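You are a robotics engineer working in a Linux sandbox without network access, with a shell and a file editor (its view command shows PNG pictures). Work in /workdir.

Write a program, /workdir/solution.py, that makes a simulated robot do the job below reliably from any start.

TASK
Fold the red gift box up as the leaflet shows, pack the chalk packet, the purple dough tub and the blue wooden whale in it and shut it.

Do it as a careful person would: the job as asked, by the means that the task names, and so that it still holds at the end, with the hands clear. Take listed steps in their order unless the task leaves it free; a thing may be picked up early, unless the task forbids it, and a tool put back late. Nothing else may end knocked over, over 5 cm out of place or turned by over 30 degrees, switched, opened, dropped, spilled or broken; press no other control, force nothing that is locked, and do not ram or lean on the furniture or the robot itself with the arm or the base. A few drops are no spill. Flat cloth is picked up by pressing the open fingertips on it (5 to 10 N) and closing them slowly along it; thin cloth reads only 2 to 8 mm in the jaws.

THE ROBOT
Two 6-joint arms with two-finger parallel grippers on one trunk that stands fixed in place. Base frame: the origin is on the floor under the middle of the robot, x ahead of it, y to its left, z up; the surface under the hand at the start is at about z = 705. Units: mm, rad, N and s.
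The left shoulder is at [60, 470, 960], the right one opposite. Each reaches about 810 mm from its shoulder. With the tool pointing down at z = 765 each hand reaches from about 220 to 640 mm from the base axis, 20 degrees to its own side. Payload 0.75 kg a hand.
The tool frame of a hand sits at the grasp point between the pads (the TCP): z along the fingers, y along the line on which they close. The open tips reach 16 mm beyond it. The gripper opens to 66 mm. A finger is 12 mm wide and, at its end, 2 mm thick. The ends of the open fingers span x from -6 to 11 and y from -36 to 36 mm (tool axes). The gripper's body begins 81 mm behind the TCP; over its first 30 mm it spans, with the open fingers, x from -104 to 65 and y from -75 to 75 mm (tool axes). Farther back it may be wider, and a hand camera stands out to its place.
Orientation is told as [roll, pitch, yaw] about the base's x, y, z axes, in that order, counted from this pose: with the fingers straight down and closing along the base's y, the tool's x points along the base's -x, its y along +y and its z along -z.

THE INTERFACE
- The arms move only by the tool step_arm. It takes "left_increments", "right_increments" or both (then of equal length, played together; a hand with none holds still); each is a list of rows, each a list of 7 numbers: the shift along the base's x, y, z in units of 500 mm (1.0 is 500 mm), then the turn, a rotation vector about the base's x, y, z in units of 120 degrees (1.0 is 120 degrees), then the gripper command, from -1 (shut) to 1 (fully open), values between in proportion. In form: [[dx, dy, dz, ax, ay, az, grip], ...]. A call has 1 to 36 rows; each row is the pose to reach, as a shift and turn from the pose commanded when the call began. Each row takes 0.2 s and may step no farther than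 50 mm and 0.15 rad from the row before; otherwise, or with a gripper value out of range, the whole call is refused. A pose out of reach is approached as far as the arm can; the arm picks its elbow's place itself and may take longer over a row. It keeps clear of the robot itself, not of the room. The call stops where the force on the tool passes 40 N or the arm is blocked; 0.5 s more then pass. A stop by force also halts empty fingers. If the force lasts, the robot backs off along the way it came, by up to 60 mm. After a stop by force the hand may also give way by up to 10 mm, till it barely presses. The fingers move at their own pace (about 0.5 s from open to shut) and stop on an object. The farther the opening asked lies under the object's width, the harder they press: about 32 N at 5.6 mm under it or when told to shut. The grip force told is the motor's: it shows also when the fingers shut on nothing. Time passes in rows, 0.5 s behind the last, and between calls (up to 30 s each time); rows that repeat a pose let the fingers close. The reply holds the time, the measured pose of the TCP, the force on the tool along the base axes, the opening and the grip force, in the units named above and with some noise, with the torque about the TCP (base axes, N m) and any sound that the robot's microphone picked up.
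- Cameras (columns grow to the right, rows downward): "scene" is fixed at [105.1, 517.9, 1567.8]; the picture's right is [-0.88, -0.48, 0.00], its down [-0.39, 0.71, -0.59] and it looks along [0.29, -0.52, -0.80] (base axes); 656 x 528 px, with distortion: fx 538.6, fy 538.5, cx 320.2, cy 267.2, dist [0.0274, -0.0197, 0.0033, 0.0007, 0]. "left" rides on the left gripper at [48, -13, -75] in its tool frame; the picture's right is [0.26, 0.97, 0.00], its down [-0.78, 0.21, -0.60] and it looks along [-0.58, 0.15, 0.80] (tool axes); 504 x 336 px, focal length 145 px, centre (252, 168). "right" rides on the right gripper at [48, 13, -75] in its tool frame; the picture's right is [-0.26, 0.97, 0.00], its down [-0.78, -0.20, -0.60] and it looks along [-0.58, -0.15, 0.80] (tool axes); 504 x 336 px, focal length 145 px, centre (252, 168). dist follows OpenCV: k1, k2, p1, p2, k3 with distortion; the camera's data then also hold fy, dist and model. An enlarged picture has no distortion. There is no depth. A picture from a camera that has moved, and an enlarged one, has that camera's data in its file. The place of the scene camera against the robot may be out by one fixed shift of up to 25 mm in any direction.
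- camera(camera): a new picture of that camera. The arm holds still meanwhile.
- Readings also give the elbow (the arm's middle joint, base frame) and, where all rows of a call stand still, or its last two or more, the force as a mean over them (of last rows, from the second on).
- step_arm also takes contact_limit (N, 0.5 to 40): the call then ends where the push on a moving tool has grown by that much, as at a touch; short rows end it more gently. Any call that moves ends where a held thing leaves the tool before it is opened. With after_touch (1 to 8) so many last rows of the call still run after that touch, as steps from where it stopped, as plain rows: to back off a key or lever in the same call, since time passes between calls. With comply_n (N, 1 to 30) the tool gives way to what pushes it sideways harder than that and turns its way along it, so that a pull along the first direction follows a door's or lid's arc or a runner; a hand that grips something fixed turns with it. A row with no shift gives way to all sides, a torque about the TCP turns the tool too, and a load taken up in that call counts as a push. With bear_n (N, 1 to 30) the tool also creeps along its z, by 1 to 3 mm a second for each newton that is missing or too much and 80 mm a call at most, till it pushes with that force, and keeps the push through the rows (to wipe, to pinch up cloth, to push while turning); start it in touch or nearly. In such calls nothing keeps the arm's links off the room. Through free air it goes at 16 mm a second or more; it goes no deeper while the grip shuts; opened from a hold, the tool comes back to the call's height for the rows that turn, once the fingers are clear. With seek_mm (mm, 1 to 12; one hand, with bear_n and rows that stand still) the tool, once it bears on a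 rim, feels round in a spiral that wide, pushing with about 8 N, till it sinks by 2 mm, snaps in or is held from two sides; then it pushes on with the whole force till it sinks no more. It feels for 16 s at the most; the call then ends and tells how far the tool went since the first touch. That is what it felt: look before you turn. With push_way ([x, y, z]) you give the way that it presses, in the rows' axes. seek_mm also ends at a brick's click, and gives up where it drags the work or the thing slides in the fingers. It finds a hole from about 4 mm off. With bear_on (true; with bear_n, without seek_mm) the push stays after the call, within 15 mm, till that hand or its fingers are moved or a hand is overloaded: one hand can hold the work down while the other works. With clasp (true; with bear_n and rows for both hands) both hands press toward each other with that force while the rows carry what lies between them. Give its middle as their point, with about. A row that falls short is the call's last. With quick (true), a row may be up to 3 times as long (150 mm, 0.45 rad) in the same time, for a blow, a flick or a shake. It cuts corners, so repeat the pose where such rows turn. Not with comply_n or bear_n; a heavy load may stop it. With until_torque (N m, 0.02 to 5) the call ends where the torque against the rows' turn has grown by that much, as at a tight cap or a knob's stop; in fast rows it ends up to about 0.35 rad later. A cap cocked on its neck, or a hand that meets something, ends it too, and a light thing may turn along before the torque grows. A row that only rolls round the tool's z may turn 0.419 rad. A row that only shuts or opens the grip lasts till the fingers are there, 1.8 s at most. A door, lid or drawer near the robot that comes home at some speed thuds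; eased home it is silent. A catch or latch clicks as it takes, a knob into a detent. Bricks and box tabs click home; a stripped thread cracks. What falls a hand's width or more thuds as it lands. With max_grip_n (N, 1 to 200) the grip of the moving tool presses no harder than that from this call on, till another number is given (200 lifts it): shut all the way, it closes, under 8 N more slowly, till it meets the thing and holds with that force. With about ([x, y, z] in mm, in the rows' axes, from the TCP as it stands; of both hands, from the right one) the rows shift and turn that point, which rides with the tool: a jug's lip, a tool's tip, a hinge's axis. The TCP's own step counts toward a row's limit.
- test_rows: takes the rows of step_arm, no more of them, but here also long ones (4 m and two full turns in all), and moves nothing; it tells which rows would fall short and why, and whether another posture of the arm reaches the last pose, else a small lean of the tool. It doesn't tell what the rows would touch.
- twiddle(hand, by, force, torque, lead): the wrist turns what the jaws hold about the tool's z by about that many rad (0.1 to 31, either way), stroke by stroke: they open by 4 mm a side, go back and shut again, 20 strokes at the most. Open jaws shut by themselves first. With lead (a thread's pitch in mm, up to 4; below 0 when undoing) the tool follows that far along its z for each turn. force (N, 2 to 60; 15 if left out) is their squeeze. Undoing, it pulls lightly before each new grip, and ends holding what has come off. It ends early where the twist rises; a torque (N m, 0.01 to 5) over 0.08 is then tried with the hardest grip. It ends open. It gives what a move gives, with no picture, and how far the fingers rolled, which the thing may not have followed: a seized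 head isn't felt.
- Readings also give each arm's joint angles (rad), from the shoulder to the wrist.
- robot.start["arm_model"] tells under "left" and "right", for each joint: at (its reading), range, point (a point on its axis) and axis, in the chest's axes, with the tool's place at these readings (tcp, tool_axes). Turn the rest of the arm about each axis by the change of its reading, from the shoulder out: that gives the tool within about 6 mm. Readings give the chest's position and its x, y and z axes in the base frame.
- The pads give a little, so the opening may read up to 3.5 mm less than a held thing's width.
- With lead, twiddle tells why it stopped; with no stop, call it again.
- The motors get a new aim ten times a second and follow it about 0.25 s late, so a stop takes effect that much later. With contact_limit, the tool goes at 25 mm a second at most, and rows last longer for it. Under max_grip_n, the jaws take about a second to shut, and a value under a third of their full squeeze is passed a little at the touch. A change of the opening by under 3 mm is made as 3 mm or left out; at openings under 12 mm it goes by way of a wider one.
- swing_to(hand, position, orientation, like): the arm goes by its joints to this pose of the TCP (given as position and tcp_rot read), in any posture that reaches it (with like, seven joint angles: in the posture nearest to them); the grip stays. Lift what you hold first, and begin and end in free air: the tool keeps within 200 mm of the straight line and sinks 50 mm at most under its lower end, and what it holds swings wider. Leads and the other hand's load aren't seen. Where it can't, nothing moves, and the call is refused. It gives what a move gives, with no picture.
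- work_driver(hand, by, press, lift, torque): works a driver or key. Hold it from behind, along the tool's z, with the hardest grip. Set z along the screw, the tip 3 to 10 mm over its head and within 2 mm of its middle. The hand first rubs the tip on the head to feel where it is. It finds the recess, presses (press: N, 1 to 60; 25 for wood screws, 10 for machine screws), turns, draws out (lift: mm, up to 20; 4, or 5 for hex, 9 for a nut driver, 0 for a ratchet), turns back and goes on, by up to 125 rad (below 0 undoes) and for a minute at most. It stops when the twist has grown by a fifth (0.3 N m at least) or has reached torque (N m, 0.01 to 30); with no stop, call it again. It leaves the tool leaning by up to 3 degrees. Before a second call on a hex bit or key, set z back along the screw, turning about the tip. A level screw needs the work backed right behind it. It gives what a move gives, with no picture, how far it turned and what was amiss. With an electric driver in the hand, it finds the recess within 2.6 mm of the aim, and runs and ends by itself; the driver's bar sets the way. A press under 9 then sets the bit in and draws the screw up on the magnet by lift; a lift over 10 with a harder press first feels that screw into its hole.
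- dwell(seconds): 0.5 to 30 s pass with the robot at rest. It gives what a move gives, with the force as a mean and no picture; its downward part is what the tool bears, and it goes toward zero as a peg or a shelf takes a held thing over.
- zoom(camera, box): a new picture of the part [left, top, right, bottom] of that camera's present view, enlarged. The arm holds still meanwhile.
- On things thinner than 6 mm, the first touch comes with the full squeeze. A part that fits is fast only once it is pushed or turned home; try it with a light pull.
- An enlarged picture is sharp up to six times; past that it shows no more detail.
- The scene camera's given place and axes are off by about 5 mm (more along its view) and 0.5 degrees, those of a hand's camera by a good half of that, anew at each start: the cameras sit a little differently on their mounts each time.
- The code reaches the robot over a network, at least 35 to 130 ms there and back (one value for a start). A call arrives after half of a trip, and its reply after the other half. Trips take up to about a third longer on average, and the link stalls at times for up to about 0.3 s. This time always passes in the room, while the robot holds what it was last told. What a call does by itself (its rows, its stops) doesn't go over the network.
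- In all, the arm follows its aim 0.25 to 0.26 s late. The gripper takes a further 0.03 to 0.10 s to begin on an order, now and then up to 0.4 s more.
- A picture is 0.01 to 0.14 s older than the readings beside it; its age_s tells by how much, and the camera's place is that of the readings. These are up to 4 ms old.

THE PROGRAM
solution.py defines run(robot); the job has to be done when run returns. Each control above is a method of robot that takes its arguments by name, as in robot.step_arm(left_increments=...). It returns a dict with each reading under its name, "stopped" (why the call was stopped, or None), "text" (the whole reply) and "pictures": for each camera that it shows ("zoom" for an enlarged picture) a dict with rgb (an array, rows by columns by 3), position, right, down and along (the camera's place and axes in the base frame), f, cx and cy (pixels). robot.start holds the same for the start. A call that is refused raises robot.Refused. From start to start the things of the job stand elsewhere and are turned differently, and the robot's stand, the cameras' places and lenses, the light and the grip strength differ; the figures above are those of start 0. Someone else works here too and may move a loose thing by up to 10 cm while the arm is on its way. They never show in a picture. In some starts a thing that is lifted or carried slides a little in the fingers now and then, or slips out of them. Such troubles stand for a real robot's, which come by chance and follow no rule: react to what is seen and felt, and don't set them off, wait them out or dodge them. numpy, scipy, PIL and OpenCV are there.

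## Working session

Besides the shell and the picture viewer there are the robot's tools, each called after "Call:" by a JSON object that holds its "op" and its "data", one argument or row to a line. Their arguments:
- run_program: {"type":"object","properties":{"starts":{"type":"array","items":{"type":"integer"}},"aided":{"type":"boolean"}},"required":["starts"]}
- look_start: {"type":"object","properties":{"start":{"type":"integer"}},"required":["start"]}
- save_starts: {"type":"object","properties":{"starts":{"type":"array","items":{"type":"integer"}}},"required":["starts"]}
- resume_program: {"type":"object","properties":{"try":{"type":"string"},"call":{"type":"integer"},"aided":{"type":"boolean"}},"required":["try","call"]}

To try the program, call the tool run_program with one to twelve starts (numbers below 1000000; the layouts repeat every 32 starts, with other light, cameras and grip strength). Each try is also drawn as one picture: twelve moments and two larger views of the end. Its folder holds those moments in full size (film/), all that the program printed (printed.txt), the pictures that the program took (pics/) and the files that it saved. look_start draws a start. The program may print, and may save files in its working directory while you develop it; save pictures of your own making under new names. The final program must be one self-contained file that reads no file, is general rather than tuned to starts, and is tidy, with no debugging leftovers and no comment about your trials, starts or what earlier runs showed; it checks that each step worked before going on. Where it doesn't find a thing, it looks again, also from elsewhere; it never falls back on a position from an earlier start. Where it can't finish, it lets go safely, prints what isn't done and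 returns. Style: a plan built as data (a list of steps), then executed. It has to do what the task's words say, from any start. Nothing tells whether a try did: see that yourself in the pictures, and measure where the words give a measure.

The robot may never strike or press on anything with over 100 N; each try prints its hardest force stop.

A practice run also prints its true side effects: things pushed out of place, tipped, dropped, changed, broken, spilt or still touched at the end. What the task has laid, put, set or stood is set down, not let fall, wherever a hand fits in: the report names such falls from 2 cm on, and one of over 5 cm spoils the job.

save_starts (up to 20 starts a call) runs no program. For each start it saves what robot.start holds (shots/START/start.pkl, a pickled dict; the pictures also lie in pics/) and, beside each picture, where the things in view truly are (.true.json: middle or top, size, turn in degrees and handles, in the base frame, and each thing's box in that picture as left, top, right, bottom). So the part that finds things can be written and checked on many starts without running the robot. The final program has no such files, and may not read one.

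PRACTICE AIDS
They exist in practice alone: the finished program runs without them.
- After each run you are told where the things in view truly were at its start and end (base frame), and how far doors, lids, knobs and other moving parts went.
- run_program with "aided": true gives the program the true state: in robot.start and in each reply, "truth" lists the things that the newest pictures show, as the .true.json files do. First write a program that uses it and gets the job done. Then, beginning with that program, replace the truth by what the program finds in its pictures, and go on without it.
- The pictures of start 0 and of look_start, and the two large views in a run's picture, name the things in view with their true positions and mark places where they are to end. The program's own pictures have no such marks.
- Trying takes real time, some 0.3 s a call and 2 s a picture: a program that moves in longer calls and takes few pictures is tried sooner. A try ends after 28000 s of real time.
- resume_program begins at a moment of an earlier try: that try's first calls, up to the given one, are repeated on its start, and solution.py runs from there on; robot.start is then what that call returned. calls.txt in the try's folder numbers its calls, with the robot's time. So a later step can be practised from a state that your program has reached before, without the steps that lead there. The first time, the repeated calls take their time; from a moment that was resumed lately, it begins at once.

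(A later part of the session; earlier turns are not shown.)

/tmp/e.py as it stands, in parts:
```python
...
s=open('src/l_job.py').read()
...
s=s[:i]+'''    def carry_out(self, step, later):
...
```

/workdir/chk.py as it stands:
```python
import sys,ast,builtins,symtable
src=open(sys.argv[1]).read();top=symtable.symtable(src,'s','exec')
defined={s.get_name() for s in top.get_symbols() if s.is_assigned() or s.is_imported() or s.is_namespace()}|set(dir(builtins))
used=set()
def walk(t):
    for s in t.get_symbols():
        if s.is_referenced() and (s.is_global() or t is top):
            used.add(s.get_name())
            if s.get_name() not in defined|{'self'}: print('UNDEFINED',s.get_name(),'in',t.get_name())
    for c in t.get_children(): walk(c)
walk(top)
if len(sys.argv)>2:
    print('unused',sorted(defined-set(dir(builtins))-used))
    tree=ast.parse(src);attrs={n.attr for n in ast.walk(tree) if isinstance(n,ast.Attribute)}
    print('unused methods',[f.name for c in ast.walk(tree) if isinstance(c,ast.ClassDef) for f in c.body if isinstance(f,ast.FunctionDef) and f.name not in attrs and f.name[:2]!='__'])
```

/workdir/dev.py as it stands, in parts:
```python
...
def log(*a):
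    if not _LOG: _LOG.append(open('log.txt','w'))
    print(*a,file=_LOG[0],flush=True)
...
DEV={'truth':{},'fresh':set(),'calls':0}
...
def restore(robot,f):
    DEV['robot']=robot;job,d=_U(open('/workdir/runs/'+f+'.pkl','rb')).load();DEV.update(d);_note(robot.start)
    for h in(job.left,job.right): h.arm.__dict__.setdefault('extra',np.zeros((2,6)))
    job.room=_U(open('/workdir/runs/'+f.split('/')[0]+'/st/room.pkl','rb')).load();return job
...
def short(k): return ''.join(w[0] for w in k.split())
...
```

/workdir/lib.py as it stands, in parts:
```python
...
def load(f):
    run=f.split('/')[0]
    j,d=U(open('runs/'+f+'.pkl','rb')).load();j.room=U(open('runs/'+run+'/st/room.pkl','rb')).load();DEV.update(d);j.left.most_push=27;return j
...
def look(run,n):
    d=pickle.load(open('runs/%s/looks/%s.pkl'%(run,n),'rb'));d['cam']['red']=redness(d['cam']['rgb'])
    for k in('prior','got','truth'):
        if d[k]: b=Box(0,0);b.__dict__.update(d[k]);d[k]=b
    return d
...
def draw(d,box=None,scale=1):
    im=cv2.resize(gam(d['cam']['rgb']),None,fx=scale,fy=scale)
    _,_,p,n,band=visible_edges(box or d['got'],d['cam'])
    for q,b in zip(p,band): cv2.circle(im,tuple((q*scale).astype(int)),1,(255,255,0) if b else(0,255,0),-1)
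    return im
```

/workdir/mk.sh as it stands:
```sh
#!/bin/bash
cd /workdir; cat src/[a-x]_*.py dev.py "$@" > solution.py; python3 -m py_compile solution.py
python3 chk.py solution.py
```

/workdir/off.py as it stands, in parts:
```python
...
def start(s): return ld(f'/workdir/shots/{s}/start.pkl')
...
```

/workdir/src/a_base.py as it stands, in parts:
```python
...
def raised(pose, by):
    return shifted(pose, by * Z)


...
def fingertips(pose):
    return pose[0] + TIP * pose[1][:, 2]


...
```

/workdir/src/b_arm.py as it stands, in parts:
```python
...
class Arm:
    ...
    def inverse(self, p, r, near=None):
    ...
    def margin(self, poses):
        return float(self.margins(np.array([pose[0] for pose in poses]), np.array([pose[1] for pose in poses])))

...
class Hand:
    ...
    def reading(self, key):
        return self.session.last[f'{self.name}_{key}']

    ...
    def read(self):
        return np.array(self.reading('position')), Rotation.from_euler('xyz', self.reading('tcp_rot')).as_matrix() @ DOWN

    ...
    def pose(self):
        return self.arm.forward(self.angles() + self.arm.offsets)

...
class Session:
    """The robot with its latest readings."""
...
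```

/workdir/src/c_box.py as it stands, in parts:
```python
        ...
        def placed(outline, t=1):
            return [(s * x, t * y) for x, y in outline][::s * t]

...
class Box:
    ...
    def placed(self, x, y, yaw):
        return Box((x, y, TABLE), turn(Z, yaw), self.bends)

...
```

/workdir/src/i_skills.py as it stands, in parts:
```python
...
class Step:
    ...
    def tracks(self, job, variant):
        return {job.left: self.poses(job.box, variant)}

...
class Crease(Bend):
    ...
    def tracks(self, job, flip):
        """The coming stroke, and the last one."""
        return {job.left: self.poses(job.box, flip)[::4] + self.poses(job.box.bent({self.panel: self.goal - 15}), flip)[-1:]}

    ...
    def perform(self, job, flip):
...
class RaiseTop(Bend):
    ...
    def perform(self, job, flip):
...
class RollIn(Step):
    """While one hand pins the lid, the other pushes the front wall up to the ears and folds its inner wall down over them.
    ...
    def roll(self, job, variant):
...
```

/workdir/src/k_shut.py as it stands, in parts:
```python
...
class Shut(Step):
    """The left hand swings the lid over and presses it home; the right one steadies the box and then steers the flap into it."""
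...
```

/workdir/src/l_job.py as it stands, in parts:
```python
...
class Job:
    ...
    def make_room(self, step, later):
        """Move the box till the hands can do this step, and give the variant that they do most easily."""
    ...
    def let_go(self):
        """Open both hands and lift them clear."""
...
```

```bash
cd /workdir; cat > t.py <<'E'
exec(open('lib.py').read())
d=look('156_start147','I1036')
a=draw(d,d['got'],1);b=draw(d,d['truth'],1)
print(d['truth'].origin,d['truth'].yaw,d['got'].origin,d['got'].yaw,d['prior'].origin,d['prior'].yaw,d['prior'].bends)
import glob
fs=sorted(glob.glob('runs/156_start155/pics/*.png'));print(fs[-8:])
ims=[cv2.resize(cv2.imread(f),(504,336)) for f in fs[-3:-1]]
cv2.imwrite('o.png',np.vstack([np.hstack([cv2.resize(a,(504,336)),cv2.resize(b,(504,336))]),np.hstack(ims)]))
E
python3 t.py; cat src/g_eyes.py; sed -n '/^class Present/,$p' src/d_see.py
```

```text
[420.4 192.3 705. ] -17.004972099740677 [423.5 188.2 705. ] -17.904235563471893 [419.4 183.4 704.9] -16.049520070495248 {'floor': 0.0, 'front wall': 89.5, 'wall top': 85, 'inner wall': 95, 'back wall': np.float64(40.76523577077519), 'lid': np.float64(7.152123415475934), 'lid flap': np.float64(69.37603300366277), 'right side': np.float64(89.12213161608962), 'right front ear': 89.5, 'right back ear': np.float64(91.58295162977639), 'right lid wing': np.float64(97.68752045558055), 'left side': np.float64(89.16647159904353), 'left front ear': 89.5, 'left back ear': np.float64(91.70036021211924), 'left lid wing': np.float64(96.93041515171808)}
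['runs/156_start155/pics/952_zoom.png', 'runs/156_start155/pics/956_zoom.png', 'runs/156_start155/pics/960_zoom.png', 'runs/156_start155/pics/965_zoom.png', 'runs/156_start155/pics/968_zoom.png', 'runs/156_start155/pics/986_zoom.png', 'runs/156_start155/pics/990_zoom.png', 'runs/156_start155/pics/995_zoom.png']
# ---------------------------------------------------------------- looking

def lookout(hand, room, point, yaws, distance, slants=()):
    """A pose from which the hand camera sees a point past the fingers, with its rows along y turned by one of the yaws.

    It leans by one of the slants (heading, lean) if it can, and else as little as it must.
    Where none of this will do, it turns any way, and comes nearer."""
    arm, lens = hand.arm, hand.lens
    tcp, axes = arm.forward(lens['angles'])
    twist, home = 90 - heading(lens['right'] @ axes), heading(arm.shoulder - point)
    for share, turns in product((1, 0.75, 0.55), (yaws, range(0, 360, 30))):
        eye = (lens['position'] - tcp + share * distance * unit(lens['along'] - 0.53 * lens['down'])) @ axes
        for slant in [*slants, *product([home], range(0, 70, 5)), *product((0, home - 70, home + 70), (15, 30))]:
            poses = [(point - r @ eye, r) for r in (tool(yaw - twist, *slant) for yaw in turns)]
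            best = max(poses, key=lambda pose: arm.margin([pose]))
            if arm.margin([best]) > 0.2 and is_clear(room, best):
                return best
    raise Failed('a place to look at is out of reach')


def calibration_poses(arm, point):
    """Poses of many kinds from which the hand sees a point on the table."""
    home, poses = heading(arm.shoulder - point), []
    for distance, yaw, lean_to, lean in [(260, 0, 0, 5), (160, 60, 60, 22), (140, 100, -40, 12), (130, 25, 180, 15),
                                         (130, -45, -70, 28), (120, -90, 120, 12), (110, -20, 20, 30)]:
        for more in range(0, 60, 5):
            r = tool(0, home, more) @ DOWN @ tool(home + 180 + yaw, home + lean_to, lean)
            if arm.margin([(point - distance * r[:, 2], r)]) > 0.15 and -r[2, 2] * distance > 85:
                poses.append((point - distance * r[:, 2], r))
                break
    return poses


def calibrate(arm, pictures, box, trust):
    """Find the arm's joint offsets from pictures of the flat blank, whose place is known to trust (mm).

    Gives the blank and the number of pictures that agree."""
    spread = np.r_[np.radians([1.5, 1.5, 1.5, 2, 2.5, 2]), trust, trust, trust / 5]
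    first = np.r_[np.zeros(6), box.origin[:2], box.yaw]
    arm.mount, x, views = find_mount(arm, pictures), first, {}

    def residuals(x):
        origin, axes, rows = np.r_[x[6:8], TABLE], turn(Z, x[8]), [(x - first) / spread]
        for angles, p, r, weight in views.values():
            true_p, true_r = arm.forward(angles + x[:6])
            rows.append(weight @ np.r_[origin + axes @ p - true_p, np.degrees(log_rot(axes @ r @ true_r.T))])
        return np.concatenate(rows)

    for index in [*range(len(pictures))] * 2:
        cam, guess = arm.camera(pictures[index], x[:6]), box.placed(*x[6:])
        if len(views) < 2:
            guess = locate_box(guess, cam, 80, guess.yaw + np.arange(-8, 9, 2))[0]
        seen, doubt, share = fit_box(guess, cam, [12, 12, 12, 3, 3, 2], {})
        p, r = arm.forward(cam['angles'] + x[:6])
        views.pop(index, None)
        if share > 0.35:
            lever = np.eye(6)
            lever[:3, 3:] = np.radians(np.cross(np.eye(3), p - seen.origin)).T
            noise = lever @ doubt @ lever.T * 4 + np.diag([1.2, 1.2, 1.2, 0.3, 0.3, 0.3]) ** 2
            views[index] = cam['angles'], (p - seen.origin) @ seen.axes, seen.axes.T @ r, np.linalg.inv(np.linalg.cholesky(noise))
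            x = least_squares(residuals, x, loss='soft_l1').x
    arm.offsets = x[:6]
    return box.placed(*x[6:]), int(np.sum(np.linalg.norm(residuals(x)[9:].reshape(-1, 6), axis=1) < 5))
```

View /workdir/o.png

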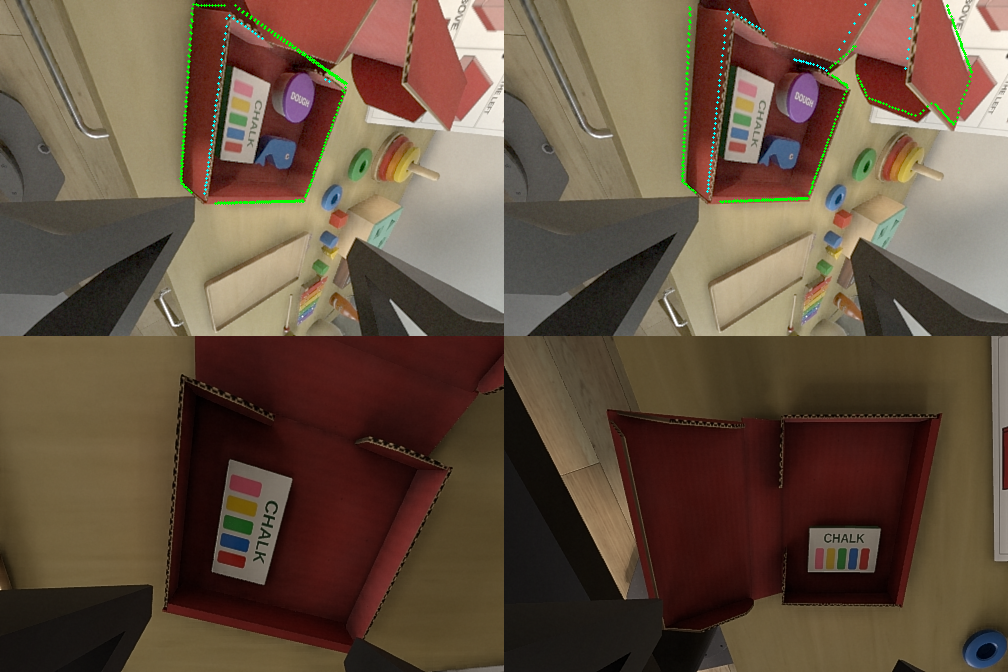

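```bash
cd /workdir; cat src/d_see.py; grep -n "class Present" -A75 src/*.py | grep -v "^src/d_see" | cut -d- -f3- | head -90
```

```text
# ---------------------------------------------------------------- seeing the fingers and the box

def profiles(image, centres, normals, reach):
    """The image sampled every quarter pixel along a short line through each centre."""
    steps = np.arange(-reach, reach + 0.01, 0.25)
    q = centres[:, None] + normals[:, None] * steps[:, None] - 0.5
    return steps, map_coordinates(image, [q[..., 1], q[..., 0]], order=1, cval=np.nan)


def step_place(values, first, width):
    """Where, in samples from first, a profile makes its step within the given width."""
    part = np.take_along_axis(values, np.clip(first[:, None] + np.arange(width + 1), 0, values.shape[1] - 1), 1)
    share = (part[:, -1:] - part) / (part[:, -1:] - part[:, :1] + 1e-6)
    return np.clip(share, -0.2, 1.2).sum(1) - 0.5


def image_normals(cam, points, tangents, outward):
    p = project(cam, points)
    t = project(cam, points + tangents) - p
    n = np.c_[t[:, 1], -t[:, 0]] / (np.linalg.norm(t, axis=1)[:, None] + 1e-9)
    return p, n * np.sign(np.sum(n * (project(cam, points + outward) - p), 1))[:, None]


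# Outline edges of an open finger (tool axes, y from its pad): from, to, outward, points.
FINGER_EDGES = [((-4.1, 0.7, 8), (-19.9, 4.9, -37), (-1, 0, 0), 14),
                ((8.7, 3.8, 13), (14.4, 14.9, -14), (0, 1, 0), 14),
                ((0, 0, 15.9), (5, 0, 15.9), (0, 0, 1), 5)]
FINGER_HULL = np.array([(-7, -2, 18), (11, -2, 18), (11, 6, 18), (18, 45, -30), (29, 70, -62), (-40, 60, -70), (-40, 5, -80)])


def find_mount(arm, pictures):
    """How the hand camera sits on its mount, from where it sees its own open fingers in all these pictures."""
    spread = np.r_[2.5, 2.5, 2.5, np.radians([0.25] * 3)]
    grey = np.mean([picture['rgb'].max(2) for picture in pictures], 0) + 10
    tcp, r = arm.forward(pictures[0]['angles'])
    edges = [(np.linspace(a, b, n) + Y * pictures[0]['gap'] / 2, np.tile(unit(np.subtract(b, a)), (n, 1)),
              np.tile(out, (n, 1))) for a, b, out, n in FINGER_EDGES]
    points, tangents, outward = (np.vstack([v * (1, s, 1) for v in part for s in (1, -1)]) @ r.T for part in zip(*edges))
    points, x = points + tcp, np.zeros(6)

    def camera(x):
        return arm.camera(pictures[0], np.zeros(6), x * spread)

    for reach in (12, 8, 6, 4, 3, 3):
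        p, n = image_normals(camera(x), points, tangents, outward)
        steps, v = profiles(grey, p, n, reach + 1)
        rise = np.nan_to_num(np.log(v[:, 8:] / v[:, :-8]))
        k = rise.argmax(1)
        found = p + n * np.clip(np.nan_to_num(steps[k] + (step_place(v, k - 3, 14) - 3) / 4), -reach, reach)[:, None]
        n = n * (rise.max(1) > 0.15)[:, None]
        x = least_squares(lambda x: np.r_[np.sum((project(camera(x), points) - found) * n, 1), 0.4 * x], x,
                          loss='cauchy', f_scale=max(0.4, reach / 6), max_nfev=8).x
    return x * spread


def outline_samples():
    """For each panel: points along its outline, their tangents and outward normals, and whether the card is cut there."""
    samples = {}
    for name, (_, _, _, outline) in PANELS.items():
        rows = []
        for a, b in zip(outline, np.roll(outline, -1, 0)):
            length, t = np.linalg.norm(b - a), unit(b - a)
            if length > 20:
                rows += [[*(a + s * t), 0, *t, 0, t[1], -t[0], 0] for s in np.linspace(3, length - 3, int(length / 4))]
        points, tangents, normals = np.array(rows).reshape(-1, 3, 3).transpose(1, 0, 2)
        creases = [(at, out) for other, (parent, at, out, _) in PANELS.items() if name in (other, parent) and parent]
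        cut = np.min([np.abs((points - at) @ out) for at, out in creases], 0) > 1
        samples[name] = points, tangents, normals, cut
    return samples


SAMPLES = outline_samples()


def first_card(frames, eye, points):
    """How far along each ray from the eye the card is first met (1 is at the point), or infinity."""
    nearest = np.full(len(points), np.inf)
    for name, hull in HULLS.items():
        r, t = frames[name]
        start, ray = (eye - t) @ r, (points - eye) @ r
        far = (CARD / 2 - start[2]) / (ray[:, 2] + 1e-9)
        offset = (start[:2] + far[:, None] * ray[:, :2])[:, None] - hull
        edge = np.roll(hull, -1, 0) - hull
        inside = (edge[:, 0] * offset[..., 1] - edge[:, 1] * offset[..., 0] >= 0).all(1)
        nearest = np.where(inside & (far > 0), np.minimum(nearest, far), nearest)
    return nearest


def visible_edges(box, cam, names=PANELS):
    """Edges of the box that show: its outline against the surroundings, and brown cut edges in front of red card.

    Gives their places, panels, pixels and outward normals there, and which of them are such brown bands."""
    frames, eye, parts = box.frames(), cam['position'], []
    for name in names:
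        (flat, tangents, normals, cut), (r, t) = SAMPLES[name], frames[name]
        view = (eye - t) @ r - flat
        facing = np.sum(view * normals, 1) / np.linalg.norm(view, axis=1)
        upper = ((facing > 0) != (view[:, 2] > CARD / 2))[:, None]
        parts.append(((flat + CARD * upper * Z) @ r.T + t, (flat + CARD / 2 * Z) @ r.T + t, tangents @ r.T,
                      (normals + (2 * upper - 1) * Z) @ r.T, cut * facing, np.full(len(flat), name)))
    points, middles, tangents, outward, showing, panel = (np.concatenate(v) for v in zip(*parts))
    aside = np.cross(points - eye, tangents)
    aside *= (np.sign(np.sum(aside * outward, 1)) / (np.linalg.norm(aside, axis=1) + 1e-9))[:, None]
    depth = (points - eye) @ cam['along']
    pixel = aside * (depth / cam['f'])[:, None]
    near, far = (first_card(frames, eye, points + k * pixel) for k in (1, 4))
    band = (showing > 0.5) & np.isfinite(near + far) & (first_card(frames, eye, middles) > 0.985)
    points = points + (middles - points) * np.select([band, showing > 0], [1, 2])[:, None]      # red ends where a cut edge begins
    p, n = image_normals(cam, points, tangents, aside)
    keep = (depth > 25) & (p > 4).all(1) & (p < np.array(cam['rgb'].shape[1::-1]) - 4).all(1)
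    keep &= band | np.isinf(near) & np.isinf(far)
    keep[keep] = ~cam['hidden'][p[keep, 1].astype(int), p[keep, 0].astype(int)]
    return points[keep], panel[keep], p[keep], n[keep], band[keep]


def redness(rgb):
    r, g, b = (rgb[..., c].astype('f4') for c in range(3))
    return (r - np.maximum(g, b)) / (r + g + 12)


def behind_fingers(cam, pose, gap):
    """The parts of a hand's picture that its fingers hide."""
    hidden = np.zeros(cam['rgb'].shape[:2], 'u1')
    for side in (1, -1):
        pixels = project(cam, pose[0] + (FINGER_HULL + Y * gap / 2) * (1, side, 1) @ pose[1].T)
        cv2.fillConvexPoly(hidden, cv2.convexHull(pixels.astype('i4')), 1)
    return hidden > 0


def card_edges(cam, p, n, band, reach):
    """Along each normal, how far off the red card ends, or a band crosses it; else nan.

    The step in brightness is the sharper one. Against shadow there is only the step in colour."""
    steps, green = profiles(cam['rgb'][..., 1].astype('f4') + 6, p, n, min(40, math.ceil(reach.max())) + 5)
    red = profiles(cam['red'], p, n, steps[-1])[1]
    inner = np.fmax(red[:, :-40], red[:, 12:-28])
    ends = (inner > 0.22) * (np.fmax(red[:, 30:-10], red[:, 38:-2]) < 0.5 * inner)
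    rise, fade = np.log(green[:, 24:-16] / green[:, 16:-24]) * ends, 1.5 * (red[:, 14:-26] - red[:, 26:-14]) * ends
    flank = np.fmin(red[:, 5:-35], red[:, 35:-5])
    dip = 2.5 * (flank - (red[:, 16:-24] + red[:, 20:-20] + red[:, 24:-16]) / 3) * (flank > 0.18)
    off, places = steps[20:-20] / reach[:, None], np.full(len(p), np.nan)
    for cue, wanted, values in ((fade, ~band, red), (rise, ~band, green), (dip, band, None)):
        strength = np.nan_to_num(cue) * (np.abs(off) <= 1)
        k = (strength * (1 - 0.4 * off ** 2)).argmax(1)
        place = steps[k + 20] if values is None else steps[k + 14] + step_place(values, k + 14, 12) / 4
        places = np.where(wanted & (strength[np.arange(len(k)), k] > 0.2), place, places)
    return places


def fit_box(box, cam, pose_spread, bend_spread):
    """The box that best matches the picture, given how far its pose (mm, degrees) and bends may be off.

    Also gives the covariance of all these, and the share of the edges that was found."""
    loose, spread = list(bend_spread), np.r_[pose_spread, list(bend_spread.values())]
    x, doubt = np.zeros(len(spread)), np.eye(len(spread))

    def state():
        v = x * spread
        return Box(box.origin + v[:3], exp_rot(np.radians(v[3:6])) @ box.axes,
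                   box.bends | {name: box.bends[name] + d for name, d in zip(loose, v[6:])})

    for slack in (1, 1, 0.7, 0.5, 0.3, 0.15, 0.08, 0.04, 0.02, 0.02):
        now = state()
        frames, (points, panel, p, n, band) = now.frames(), visible_edges(now, cam)
        if len(p) < 20:
            return box, doubt, 0.0
        pull = np.stack([np.sum((project(cam, points + 0.1 * axis) - p) * n, 1) * 10 for axis in (X, Y, Z)], 1)
        columns = [pull, np.radians(np.cross(points - now.origin, pull))]
        for name in loose:
            (r, t), (_, at, out, _) = frames[name], PANELS[name]
            columns.append(np.radians(np.cross(points - r @ at - t, pull) @ r @ np.cross(out, Z))
                           * np.isin(panel, offspring(name)))
        slope = np.column_stack(columns) * spread
        reach = 2 + 2.5 * np.sqrt(np.sum((slope @ doubt) * slope, 1) + slack ** 2 * np.sum(slope ** 2, 1))
        off = card_edges(cam, p, n, band, reach)
        seen, change = np.isfinite(off), np.zeros(len(x))
        slope, off, scale = slope[seen], off[seen], np.clip(reach[seen], 0, 40) / 4 + band[seen] / 2
        for _ in range(4):
            weight = 0.25 / (scale ** 2 + (off - slope @ change) ** 2)
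            doubt = np.linalg.inv(slope.T @ (slope * weight[:, None]) + np.eye(len(x)))
            change = doubt @ (slope.T @ (off * weight) - x)
        x += change
    near = np.maximum(2, 3 * np.linalg.norm(pull, axis=1))
    return state(), doubt * np.outer(spread, spread), np.mean(np.isfinite(card_edges(cam, p, n, band, near)))


def scan_bend(views, name, guess, spread):
    """The bend of one crease at which most edges of the card beyond it are found, in pictures with the box fitted to each."""
    def support(bend):
        total = -((bend - guess) / spread) ** 2
        for box, cam in views:
            _, _, p, n, band = visible_edges(box.bent({name: bend}), cam, offspring(name))
            off = card_edges(cam, p, n, band, np.full(len(p), 4.0)) if len(p) else np.zeros(0)
            total += np.nansum(np.exp(-off ** 2 / 8)) - 0.3 * len(p)
        return total

    return max(np.arange(max(-50 if name.endswith('ear') else -20, guess - 3 * spread), min(135, guess + 3 * spread), 3), key=support)


def misfit(box, cam):
    """The share of a picture that is red where the box isn't, or not red where it is."""
    rows, columns = 8 * np.array(np.nonzero(~cam['hidden'][::8, ::8]))
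    rays = cam['along'] + (np.outer(columns - cam['cx'], cam['right']) + np.outer(rows - cam['cy'], cam['down'])) / cam['f']
    return np.mean(np.isfinite(first_card(box.frames(), cam['position'], cam['position'] + rays)) != (cam['red'][rows, columns] > 0.2))


def level_grid(centre, span, step):
    """Points on the level of centre, with rows along x and columns along y."""
    steps = np.arange(-round(span / step), round(span / step) + 1) * step
    return centre + steps[:, None, None] * X + steps[None, :, None] * Y


def top_view(cam, image, centre, span, step):
    """The picture laid out on a level grid; 0 where it shows nothing."""
    points = level_grid(centre, span, step)
    pixels = np.where(((points - cam['position']) @ cam['along'] > 20)[..., None], project(cam, points) - 0.5, -9)
    return cv2.remap(image.astype('f4'), pixels.astype('f4'), None, cv2.INTER_LINEAR)


def locate(cam, score, solids, centre, reach, yaws, step, rim=0.0, allowed=None):
    """Where, within reach of centre, a thing made of convex solids covers the most score, with little of it in a rim round it.

    Gives its place, its yaw and the mean score under it."""
    eye, best = cam['position'], (-np.inf,)

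    def shadows(yaw):
        points = [solid @ turn(Z, yaw).T + centre for solid in solids]
        return [(eye + (p - eye) * ((eye[2] - centre[2]) / (eye[2] - p[:, 2:])) - centre)[:, 1::-1] / step for p in points]

    outlines = [shadows(yaw) for yaw in yaws]
    half, rim = math.ceil(max(np.abs(np.vstack(o)).max() for o in outlines) + rim / step), round(rim / step)
    view, places = top_view(cam, score, centre, (half + round(reach / step)) * step, step), level_grid(centre, reach, step)
    barred = np.zeros(places.shape[:2], bool) if allowed is None else ~allowed(places)
    for yaw, polygons in zip(yaws, outlines):
        mask = np.zeros((2 * half + 1,) * 2, 'u1')
        for polygon in polygons:
            cv2.fillConvexPoly(mask, cv2.convexHull(((polygon + half) * 16).round().astype('i4')), 1, shift=4)
        sums = cv2.matchTemplate(view, mask.astype('f4'), cv2.TM_CCORR)
        if rim:
            ring = cv2.dilate(mask, cv2.getStructuringElement(cv2.MORPH_ELLIPSE, (2 * rim + 1,) * 2)) - mask
            sums -= cv2.matchTemplate(np.maximum(view, 0), ring.astype('f4'), cv2.TM_CCORR)
        sums[barred] = -mask.size
        at = np.unravel_index(sums.argmax(), sums.shape)
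        best = max(best, (sums[at], at, yaw, sums[at] / mask.sum()))
    return places[best[1]], *best[2:]


def locate_box(box, cam, reach, yaws):
    """The box moved to where the picture is red, and how much of it is red there. What the fingers hide doesn't count."""
    score = np.where(cam['red'] > 0.2, 1.0, -1.0 * ~cam['hidden'])
    solids = [corners - TABLE * Z for corners in box.placed(0, 0, 0).corners()]
    place, yaw, _ = locate(cam, score, solids, box.origin, reach, yaws, 4)
    place, yaw, cover = locate(cam, score, solids, place, 20, yaw + np.arange(-4, 5), 2)
    return box.placed(*place[:2], yaw), cover


src/e_room.py:23:class Present:
    """A thing to be packed. It is gripped across its y, at a point on its x."""

    def __init__(self, name, solids, paint, symmetry, grip_at, width):
        self.name, self.solids, self.paint, self.symmetry = name, solids, paint, symmetry
        self.grip_at, self.width = grip_at, width

    def find(self, cam, centre, reach, allowed=None):
        """Its place and yaw, or None if it doesn't show within reach of centre."""
        masks = colours(cam['rgb'])
        score = np.select([masks[name] for name in (*self.paint, 'wood', 'red')], [*self.paint.values(), -0.7, -0.2], 0)
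        place, yaw, apart = locate(cam, score, self.solids, centre, reach, np.arange(0, self.symmetry, 10), 3, 9, allowed)
        yaws = yaw + np.arange(-8, 9) * 1.5 if self.symmetry > 10 else [0]
        place, yaw, cover = locate(cam, score, self.solids, place, 8, yaws, 0.7, rim=3)
        return (place, yaw) if min(apart, cover) > 0.25 else None

    def corners(self, place, yaw):
        return np.vstack(self.solids) @ turn(Z, yaw).T + place

    def distance(self, points, place, yaw):
        """About how far the points are from it."""
        own, corners = (points - place) @ turn(Z, yaw), np.vstack(self.solids)
        return np.linalg.norm(own - np.clip(own, corners.min(0) * (1, 1, 0), corners.max(0)), axis=-1)


CHALK = Present('chalk packet', [block((-42.5, 42.5), (-25, 25), 0, 20)], dict(white=1, green=1, blue=0.2), 180, 0, 50)
TUB = Present('purple dough tub', [prism([24.5 * toward(a)[:2] for a in range(0, 360, 15)], 25, 30)],
              dict(purple=1, white=0), 10, 0, 49)
WHALE = Present('blue wooden whale',
                [prism([(-35, -14), (-30, -19), (16, -18), (30, 2), (14, 0), (-4, 18), (-30, 18), (-35, 12)], 0, 20),
                 prism([(20, 2), (30, 2), (35, 12), (20, 16)], 0, 20)], dict(blue=1), 360, -17, 37)
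TRAY = np.array([80.0, 135.0, 14.0])    # half its width and length, and its height
TRAY_FLOOR = 5.0


def find_tray(cam, near):
    """The tray's middle and yaw, from the light line of its rim."""
    grey = np.log(cam['rgb'].sum(2) + 30.0)
    ridge = np.clip(grey - cv2.GaussianBlur(grey, (0, 0), cam['f'] / 80), -0.2, 0.2) * colours(cam['rgb'])['wood']
    (x, y, z), w = TRAY, 3
    rim = [block((s * x, s * (x - w)), (-y, y), z, z) for s in (1, -1)] + [block((-x, x), (s * y, s * (y - w)), z, z) for s in (1, -1)]
    return locate(cam, ridge, rim, np.r_[near[:2], TABLE], 110, np.arange(0, 180, 2), 2)[:2]


class Room:
    """How far each place is from what stands round the work, and where the table can be relied on."""

    CENTRE, SPAN, CELL = np.array([500, 200, TABLE]), 700, 7
    LEFT = 740      # the table can be relied on up to this y
    SLOPE = 2.2     # what stands on the table is taken to rise away from the robot as steeply as the leaflet

    def __init__(self, cams, blank, tray):
        cells = level_grid(self.CENTRE, self.SPAN, self.CELL)
        self.corner, self.tray = cells[0, 0], tray
        self.tray_corners = block((-TRAY[0], TRAY[0]), (-TRAY[1], TRAY[1]), 0, 0) @ turn(Z, tray[1]).T + tray[0]
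        self.front = min(self.tray_corners[:, 0].min() - 10, blank.corners(['floor'])[0][:, 0].min())
        free, seen = blank.distance(cells) < 10, np.zeros(cells.shape[:2], bool)
        for cam in cams:
            masks = colours(cam['rgb'])
            steep = np.linalg.norm((cells - cam['position'])[..., :2], axis=-1) < 1.5 * (cam['position'][2] - TABLE)
            free |= steep & (top_view(cam, masks['wood'], self.CENTRE, self.SPAN, self.CELL) > 0.9)
            seen |= steep & (top_view(cam, masks['lit'], self.CENTRE, self.SPAN, self.CELL) > 0.9)
        standing = seen & ~free & ~self.in_tray(cells, 15) & (cells[..., 0] > self.front + 60)
        height = 40.0 * binary_opening(standing, np.ones((3, 3)))
        for i in range(1, len(cells)):
            before = maximum_filter1d(height[i - 1], 3 if i % 3 == 0 else 1)
            height[i] = np.maximum(height[i], (before + self.SLOPE * self.CELL) * (before > 0))
        levels = np.arange(0, 330, self.CELL)
        free = levels >= np.maximum(np.minimum(height, 270), 36 * self.in_tray(cells))[..., None]
        free &= (levels >= 145) | (cells[..., :1] > np.where(levels < 35, 90, 185))     # the robot's own platform
        self.clear = distance_transform_edt(free, self.CELL) - distance_transform_edt(~free, self.CELL)

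    def in_tray(self, points, margin=0.0):
        return (np.abs((points - self.tray[0]) @ turn(Z, self.tray[1]))[..., :2] < TRAY[:2] + margin).all(-1)

    def is_open(self, points):
```

```bash
cd /workdir; ls runs/156_start155/pics | grep png | sort -n | tail -12 | tr '\n' ' '; cat > t.py <<'E'
import glob,cv2,numpy as np,re
fs=sorted(glob.glob('runs/156_start155/pics/*.png'),key=lambda f:int(re.search(r'/(\d+)_',f[20:])[1]))
ims=[cv2.resize(((cv2.imread(f)/255.)**.6*255).astype('u1'),(504,336)) for f in fs[-3:-1]]
cv2.imwrite('o.png',np.hstack(ims))
E
python3 t.py
```

```text
1104_zoom.png 1109_zoom.png 1112_zoom.png 1117_zoom.png 1122_zoom.png 1127_zoom.png 1130_zoom.png 1135_zoom.png 1141_zoom.png 1146_zoom.png 1149_zoom.png 1154_zoom.png 
```

View /workdir/o.png

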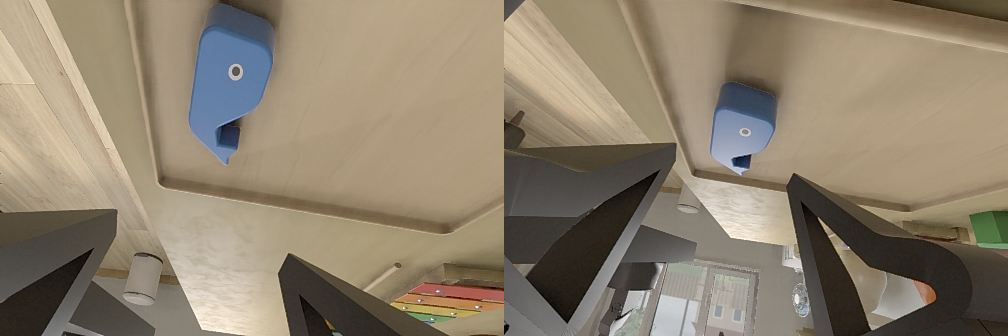

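```bash
cd /workdir; cat x_ct.py | head -30; echo ----; cat x_trace.py; echo ---; cat x_rtrace.py; sed -n '/== mark 645/,$p' runs/156_start158/log.txt | cut -c1-220; sed -n '/== mark 499/,/== mark .* 12 /p' runs/156_start154/log.txt | cut -c1-220
```

```text
def ctrace(j,name):
    base=Session.call
    def call(s,nm,**kw):
        r=base(s,nm,**kw)
        if nm=='step_arm':
            h=j.left
            if fingertips(h.pose())[2]>705+40: return r
            T=DEV['truth'];tb=truebox();sec=tb.section(name,DEV.get('flip',1))
            log('   ',DEV['calls'],'in %.1f %.1f r%.0f'%sec.inner_tip(h),'gap %.1f/%.0f sq %.0f'%(h.gap,(kw['left_increments'][-1][6]+1)*33,h.squeeze),'F',np.round(h.reading('ft_force')),'%.0f'%T[name]['now'],'@%.0f,%.0f t%d'%(*tb.origin[:2],T['box']['tilt']),'STOP'*bool(r['stopped']))
        return r
    Session.call=call
_bear0=bear
def bear(hand,poses,force,**o):
    n=DEV.get('split') or len(poses)
    for i in range(0,len(poses),n):
        st=_bear0(hand,poses[i:i+n],force,**o)
        if st: return st
----
def trace(j,names,section=None,pics=False):
    base=Session.call
    def call(s,name,**kw):
        r=base(s,name,**kw)
        if name in('step_arm','swing_to') and DEV.get('trace',1):
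            h=j.left
            if fingertips(h.pose())[2]>705+70: return r
            sec=section or j.box.section('front wall');T=DEV['truth'];b=T['box']
            p,R=h.pose();tip=sec.local(fingertips((p,R)))
            log(' ',DEV['calls'],name[:2],'tips',tip.round(),'in %.1f %.1f r%.0f'%sec.inner_tip(h),'gap %.1f sq %.0f'%(h.gap,h.squeeze),'F',np.round(h.reading('ft_force')),' '.join('%s=%.0f'%(short(k),T[k]['now']) for k in names if k in DEV['fresh']),'@%d,%d,%d t%d'%(*b['centre'],b['tilt']),'STOP'*bool(r['stopped']))
            if pics: base(s,'camera',camera='scene')
        return r
    Session.call=call
---
_perf0=RollIn.perform
def _perf(s,j,v):
    base=Session.call
    trace(j,('front wall','wall top','inner wall','left front ear','right front ear'))
    try: _perf0(s,j,v)
    finally: Session.call=base
RollIn.perform=_perf
_mv0=Hand.move
def _mv(h,*w,**o):
    if DEV.get('each') and len(w)>5:
        for x in w:
            st=_mv0(h,x,**o)
            if st: return st
    else: return _mv0(h,*w,**o)
Hand.move=_mv
== mark 645 11 roll the front wall over the ears and click it home t1351
 try (1, 255, 50) ease 1.0
  call 649 step_arm row 6 (right hand): passed its limit at 49 N  
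 MISHAP 649 the hand met something on its way down g65.8,66.0
  S 655 0.96  397,302/174 [ 5  2 -1] wt=33/50 iw=51/35 rfe=66/88 lfe=61/85 
 try (1, 210, 30) ease 0.7
  call 657 step_arm row 7 (right hand): passed its limit at 53 N  
 MISHAP 657 the hand met something on its way down g65.8,66.0
  S 663 0.97  382,290/176 [ 4  2 -1] wt=32/50 iw=51/35 rfe=64/88 lfe=58/85 
 try (1, 210, 30) ease 0.9
  call 665 step_arm row 8 (right hand): passed its limit at 52 N  
 MISHAP 665 the hand met something on its way down g65.8,66.0
  call 667 step_arm None ["right hand out of reach, approached as far as the arm can: row 11 (row 11: the arm would meet the robot's body; short by 13.0 mm and 0.017 rad)"]
  call 668 step_arm None ["right hand out of reach, approached as far as the arm can: row 1 (row 1: the arm would meet the robot's body; short by 26.0 mm and 0.122 rad)"]
  S 672 0.97  370,279/177 [ 4  3 -1] wt=31/50 iw=51/35 rfe=62/88 lfe=58/85 
 try (1, 210, 30) ease 1.1
  call 674 step_arm row 8 (right hand): passed its limit at 59 N  
 MISHAP 674 the hand met something on its way down g65.8,66.0
  call 676 step_arm None ["right hand out of reach, approached as far as the arm can: row 10 (row 10: the arm would meet the robot's body; short by 41.0 mm and 0.035 rad)"]
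  call 677 step_arm None ["right hand out of reach, approached as far as the arm can: row 1 (row 1: the arm would meet the robot's body; short by 4.0 mm and 0.105 rad)"]
  S 681 0.96  359,268/178 [ 4  3 -1] wt=31/50 iw=51/35 rfe=61/88 lfe=59/85 
 try (1, 210, 30) ease 1.3
  call 683 step_arm row 8 (right hand): passed its limit at 56 N  
 MISHAP 683 the hand met something on its way down g65.8,66.0
  call 684 step_arm None ["right hand out of reach, approached as far as the arm can: row 2 (row 2: the arm would meet the robot's body; short by 5.0 mm and 0.017 rad)"]
  call 685 step_arm None ["right hand out of reach, approached as far as the arm can: row 11 (row 11: the arm would meet the robot's body; short by 45.0 mm and 0.035 rad)"]
  call 686 step_arm None ["right hand out of reach, approached as far as the arm can: row 1 (row 1: the arm would meet the robot's body; short by 3.0 mm and 0.122 rad)"]
  S 690 0.97  348,250/179 [ 4  2 -1] wt=31/50 iw=51/35 rfe=59/88 lfe=56/85 
FAILED the hand met something on its way down
iw=35 lbe=70 lfe=85 ls=88 rbe=78 rfe=88 rs=92 wt=50 @344,249,706 y180 t0
 MISHAP 690 None g65.8,66.0
== mark 499 11 roll the front wall over the ears and click it home t1039
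 move [382. 504. 167.] [402. 324. 167.] 10
  l 502 0.97  382,505/167 [ 3 -4 -1] wt=46/58 iw=44/34 lfe=64/81 
  S 516 0.96  402,324/167 [ 1 -7 -1] iw=44/34 lfe=58/79 
 try (1, 255, 50) ease 1.3
  call 520 step_arm row 5 (right hand): passed its limit at 40 N  
 MISHAP 520 the hand met something on its way down g66.0,65.8
  call 522 step_arm row 3 (right hand): passed its limit at 58 N  
  S 527 0.09 REJECT 402,324/167 [ 48 149   0] wt=46/58 iw=44/35 lfe=58/79 
  S 530 0.91  353,169/153 [-2 -6 -1] wt=47/58 iw=44/35 lfe=58/79 
 move [353. 169. 154.] [393. 329. 169.] 9
  l 533 0.97  354,170/153 [-1 -5 -1] wt=47/58 iw=44/35 lfe=59/79 
  S 545 0.97  393,327/168 [ 1 -7 -1] iw=44/35 lfe=56/77 
 try (1, 255, 50) ease 1.3
  call 549 step_arm row 5 (right hand): passed its limit at 58 N  
 MISHAP 549 the hand met something on its way down g66.0,66.0
  call 551 step_arm row 4 (right hand): passed its limit at 46 N  
  S 556 0.96  392,325/168 [ 2 -7 -1] iw=44/35 lfe=55/77 
 try (1, 255, 50) ease 1.3
  call 560 step_arm row 6 (right hand): passed its limit at 40 N  
 MISHAP 560 the hand met something on its way down g66.0,66.0
  call 561 step_arm row 7 (right hand): passed its limit at 40 N  
  S 566 0.11 REJECT 392,325/168 [ 42 140   0] wt=45/58 iw=44/35 lfe=55/76 
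  S 569 0.92  348,179/155 [-2 -6 -1] wt=46/58 iw=44/35 lfe=55/76 
 move [348. 179. 156.] [388. 319. 171.] 8
  l 572 0.96  349,180/155 [ 0 -4  0] wt=46/58 iw=44/35 lfe=56/76 
  S 584 0.96  388,317/171 [ 1 -7 -1] iw=44/35 lfe=55/74 
 try (1, 255, 50) ease 1.4
  call 588 step_arm row 5 (right hand): passed its limit at 40 N  
 MISHAP 588 the hand met something on its way down g66.0,66.0
  call 589 step_arm row 7 (right hand): passed its limit at 40 N  
  call 590 step_arm None ["right hand out of reach, approached as far as the arm can: row 6 (row 6: the arm would meet the robot's body; short by 21.0 mm and 0.122 rad)"]
  S 595 0.15 REJECT 388,317/171 [ 49 110   0] wt=46/58 iw=44/35 lfe=55/74 
  S 598 0.98  337,200/165 [-2 -6 -1] wt=46/58 iw=44/35 lfe=54/74 
 try (1, 170, 10) ease 1.0
  miss 4
  l 610 0.97  344,211/164 [-1 -7  0] wt=47/58 iw=44/35 
  call 614 step_arm row 26 the held thing left the tool; C=M 
  call 620 step_arm None ['heard: click, click']
  S 627 0.97  341,210/164 [ 0 -7  1] 
 try (1, 170, 10) ease 3.5
  l 630 0.99  343,211/164 [ 1 -6  1] 
  S 640 0.97  341,211/164 [ 0 -6  0] wt=85/92 iw=95/88 
== mark 640 12 fold the left lid wing t1279
```

```bash
cd /workdir; cat src/h_place.py; cat > t.py <<'E'
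exec(open('lib.py').read())
for f,vs in(('156_start158/st/645',[(1,255,50),(1,210,30),(1,170,10)]),('156_start154/st/499',[(1,255,50)])):
    j=load(f);s=RollIn()
    if '154' in f: j.box=j.box.placed(402,324,167)
    print(j.box.origin,j.box.yaw,np.degrees(j.right.arm.offsets),j.safe_height)
    for v in vs:
        pin=s.tracks(j,v)[j.right][0]
        for h in (0,30,70,100):
            p=raised(pin,h);print(v,h,p[0],np.degrees(j.right.arm.inverse(*p[:2])),'%.2f'%j.right.arm.margin([p]))
print(np.degrees(j.right.arm.limits))
E
python3 t.py; sed -n '644,660p' runs/156_start158/calls.txt | tr '\n' ';'
```

```text
# ---------------------------------------------------------------- where the box must stand for a step

def both_sides(points):
    return np.array([(x, side * y, z) for x, y, z in points for side in (1, -1)], float)


# Points on the outside of an open hand, in tool axes.
FINGERS = both_sides([(2, 36, 16), (15, 55, -30), (-15, 55, -30)])
BODY = both_sides([(0, 62, -55), (18, 76, -72), (-18, 76, -72), (0, 76, -98), (0, 30, -72), (64, 28, -71), (64, 28, -93),
                   (-75, 24, -95), (-115, 24, -95), (-115, 24, -135), (35, 35, -200), (-35, 35, -200)])


def on_hand(points, p, r):
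    return p[..., None, :] + points @ np.swapaxes(r, -1, -2)


def is_clear(room, pose):
    """Whether an open hand has room at a pose, as far as is known."""
    return room is None or room.clearance(on_hand(np.vstack([FINGERS, BODY]), *pose[:2])).min() > 15


def stacked(poses):
    return np.array([pose[0] for pose in poses]), np.array([pose[1] for pose in poses])


def ease_of(hand, room, p, r):
    """How easily a hand follows paths that run along the last axis: 0 is at the limit of its reach or room, 1 is at ease."""
    on_table = np.where(p[..., 2] < TABLE + 30, np.minimum(p[..., 0] - room.front, room.LEFT - p[..., 1]), np.inf).min(-1)
    clear = room.clearance(on_hand(np.vstack([FINGERS, BODY]), p, r)).min((-1, -2))
    return np.min([hand.arm.margins(p, r) / 0.2, clear / 25, on_table / 20], 0)


class Places:
    """A grid of places (x, y, yaw) to which the box could be moved, with the one where it stands."""

    STRIDE = np.array([20, 20, 15])
    EFFORT = np.array([1, 1, 3])    # of one stride each way

    def __init__(self, box, room, may_turn):
        self.box, self.room = box, room
        here = np.array([*box.origin[:2], box.yaw])
        low = np.minimum(np.ceil(((230, -60) - here[:2]) / self.STRIDE[:2]), 0).astype(int)
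        high = np.maximum(((600, 620) - here[:2]) // self.STRIDE[:2], 0).astype(int)
        grid = np.mgrid[low[0]:high[0] + 1, low[1]:high[1] + 1, :24 if may_turn else 1]
        self.shape = grid.shape[1:]
        self.all = here + grid.reshape(3, -1).T * self.STRIDE
        self.here = np.ravel_multi_index((*-low, 0), self.shape)
        self.turns = Rotation.from_euler('z', self.all[:, 2:] - box.yaw, degrees=True).as_matrix()

    def carried(self, points, which):
        """Where points that go with the box would be at these places."""
        origins = np.c_[self.all[which, :2], np.full(len(which), self.box.origin[2])]
        return (points - self.box.origin) @ np.swapaxes(self.turns[which], 1, 2) + origins[:, None]

    def seen_from(self, points, which):
        """Where fixed points would be against the box as it stands, were it at these places."""
        origins = np.c_[self.all[which, :2], np.full(len(which), self.box.origin[2])]
        return (points - origins[:, None]) @ self.turns[which] + self.box.origin

    def ease(self, tracks, which, moving=()):
        """How easily the hands follow their tracks, which go with the box, at these places."""
        eases = []
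        for hand, poses in tracks.items():
            p, r = stacked(poses[:-1:max(1, len(poses) // 5)] + poses[-1:])
            eases.append(np.minimum(ease_of(hand, self.room, self.carried(p, which), self.turns[which, None] @ r),
                                    self.box.distance(on_hand(BODY, p, r), moving).min() / 8))
        return np.min(eases, 0)

    def crowding(self):
        """By how much (mm) the box comes too near to other things, and to the table's edge, at each place."""
        which, frames = np.arange(len(self.all)), self.box.frames()
        outline = np.vstack(self.box.corners() + [SAMPLES[name][0][4::12] @ frames[name][0].T + frames[name][1] for name in PANELS])
        middles = self.carried(np.array([self.box.origin, self.box.at(0, 90)]), which)
        corners = self.carried(self.box.corners(['floor'])[0], which)
        return np.maximum(0, [32 - self.room.clearance(self.carried(outline, which)).min(1),
                              np.maximum(self.room.front + 85 - middles[..., 0].min(1),
                                         (self.room.front + 10 - corners[..., 0].min(1)) / 4)])

    def costs(self, toll):
        """The cost of the cheapest way to each place, given the toll for passing each."""
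        lengths = np.linalg.norm(np.moveaxis(np.mgrid[-1:2, -1:2, -1:2], 0, -1) * self.EFFORT, axis=-1)
        cost = np.full(self.shape, np.inf)
        cost.flat[self.here] = 0
        for _ in range(60):
            fenced = np.pad(cost, ((1, 1), (1, 1), (0, 0)), constant_values=np.inf)
            nearest = grey_erosion(fenced, structure=-lengths, mode='wrap')[1:-1, 1:-1]
            cost = np.minimum(cost, nearest + toll.reshape(self.shape))
        return cost.ravel()

    def route(self, cost, to):
        """The cheapest way from here to a place, as a list of places."""
        route = [to]
        while route[0] != self.here:
            apart = self.all - self.all[route[0]]
            apart = np.c_[apart[:, :2], wrap(apart[:, 2])] / self.STRIDE
            near = np.flatnonzero((np.abs(apart).max(1) < 1.5) & (cost < cost[route[0]]))
            route.insert(0, near[np.argmin(cost[near] + np.linalg.norm(apart[near] * self.EFFORT, axis=1))])
        return route


def find_route(box, room, handles, may_turn, wants):
    """A way for the box to a place that suits the first of the wants, and those after it too if possible.

    The handles are the ways to take hold of it; each want rates places."""
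    places = Places(box, room, may_turn)
    near, over = places.crowding()
    crowding = near / 8 + over / 3
    toll = np.where((near <= max(17, near[places.here])) & (over <= max(70, over[places.here])), crowding, np.inf)
    which = np.flatnonzero(np.isfinite(toll))
    held = np.max([places.ease(tracks, which) for tracks in handles], 0)
    toll[which] += np.where(held > min(0.3, held[which == places.here][0] - 0.1), 3 * np.maximum(0, 1 - held), np.inf)
    cost = places.costs(toll)
    which = np.flatnonzero(np.isfinite(cost))
    worth, lasting = -cost[which] / 60 - crowding[which] / 4, 1.0
    for index, want in enumerate(wants):
        ease = want(places, which).max(0)
        if index == 0:
            worth += 12 * np.minimum(ease, 0.6) + 3 * np.minimum(ease, 1.3)
        else:
            lasting = np.minimum(lasting, np.clip(ease - 0.4, 0, 0.8))
            worth += 0.5 * lasting
        keep = np.argsort(-worth)[:500]
        which, worth, lasting = which[keep], worth[keep], np.broadcast_to(lasting, ease.shape)[keep]
    return places.all[places.route(cost, which[0])]

[398.2 316.1 705. ] 175.59489810222476 [-0.1 -0.3 -0.4  2.4 -2.3  1.6] 836.3297113205483
(1, 255, 50) 0 [377.7  49.6 718.3] [  50.2   67.9   71.7   97.5   26.6 -123. ] 0.23
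(1, 255, 50) 30 [377.7  49.6 748.3] [  50.2   63.5   73.6   92.6   26.4 -117.4] 0.30
(1, 255, 50) 70 [377.7  49.6 788.3] [  50.2   58.    75.3   84.8   26.5 -108.7] 0.40
(1, 255, 50) 100 [377.7  49.6 818.3] [  50.2   54.1   75.8   78.3   27.  -101.4] 0.47
(1, 210, 30) 0 [381.5  98.7 721.9] [ 56.2  76.5  40.6  23.2  38.5 -44.5] 0.08
(1, 210, 30) 30 [381.5  98.7 751.9] [ 56.2  72.8  42.   22.1  40.6 -43.1] 0.14
(1, 210, 30) 70 [381.5  98.7 791.9] [ 56.2  68.4  42.6  20.6  44.2 -41.1] 0.22
(1, 210, 30) 100 [381.5  98.7 821.9] [ 56.2  65.7  42.   19.5  47.3 -39.5] 0.27
(1, 170, 10) 0 [385.  143.8 723.8] [ 60.9  93.4   0.    4.3  77.5 -25.3] -0.60
(1, 170, 10) 30 [385.  143.8 753.8] [ 60.9  90.8   0.    4.2  80.1 -25.1] -0.59
(1, 170, 10) 70 [385.  143.8 793.8] [ 60.9  87.4   0.    4.2  83.5 -24.8] -0.59
(1, 170, 10) 100 [385.  143.8 823.8] [ 60.9  84.8   0.    4.2  86.1 -24.6] -0.61
[402. 324. 705.] 167.0 [ 1.1 -0.2 -0.3 -1.9 -1.5  1.2] 831.6615066287518
(1, 255, 50) 0 [341.9  63.6 718.3] [  57.2   65.4   77.9  126.9   18.9 -141.4] 0.27
(1, 255, 50) 30 [341.9  63.6 748.3] [  57.2   60.9   79.8  120.2   17.4 -134.4] 0.35
(1, 255, 50) 70 [341.9  63.6 788.3] [  57.2   55.2   81.4  107.6   15.8 -121.2] 0.40
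(1, 255, 50) 100 [341.9  63.6 818.3] [  57.2   51.2   81.9   95.2   15.1 -108.4] 0.38
[[-175.   175. ]
 [ -92.8   81.2]
 [  -9.2  166.8]
 [-175.   175. ]
 [-105.   126. ]
 [-175.   175. ]]
644 1351.5 s dwell;645 1351.6 s zoom;646 1354.2 s swing_to;647 1356.2 s step_arm;648 1359.9 s step_arm;649 1361.5 s step_arm;650 1363.7 s step_arm;651 1368.0 s step_arm;652 1370.0 s swing_to;653 1371.0 s swing_to;654 1372.1 s dwell;655 1372.1 s zoom;656 1374.4 s swing_to;657 1376.3 s step_arm;658 1377.9 s step_arm;659 1382.1 s step_arm;660 1384.2 s swing_to;
```

```bash
cd /workdir; cat > r.py <<'E'
def spy(j,pics):
    base=Session.call
    def call(s,name,**kw):
        r=base(s,name,**kw)
        if name in('step_arm','swing_to'):
            for h in(j.left,j.right):
                inc=kw.get(h.name+'_increments')
                if inc or kw.get('hand')==h.name:
                    T=DEV['truth']
                    log('  ',DEV['calls'],name[:2],h.name[0],len(inc or []),'tips',fingertips(h.pose()).round(),'goal',fingertips(h.goal).round(),'q',np.degrees(h.reading('joint angles')).round(),'F',np.round(h.reading('ft_force')),'x',np.abs(h.arm.extra).max().round(3),(r['stopped'] or '')[:60],' '.join('%s=%.0f'%(short(k),T[k]['now']) for k in('back wall','lid','lid flap')),'@%d,%d y%d'%(*T['box']['centre'][:2],T['box']['yaw']))
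            if DEV['calls'] in pics or pics==[0]: base(s,'camera',camera='scene');DEV['calls']-=1
        return r
    Session.call=call
def run(robot):
    if robot.start['time']<1500:
        j=restore(robot,'156_start158/st/645');spy(j,[0]);s=RollIn()
        try: s.roll(j,(1,255,50))
        except Failed as e: log(e);j.let_go()
    else:
        j=restore(robot,'156_start147/st/994');s=Shut();v=j.make_room(s,[]);spy(j,[0]);s.perform(j,v)
E
./mk.sh r.py
```

```text
(no output)
```

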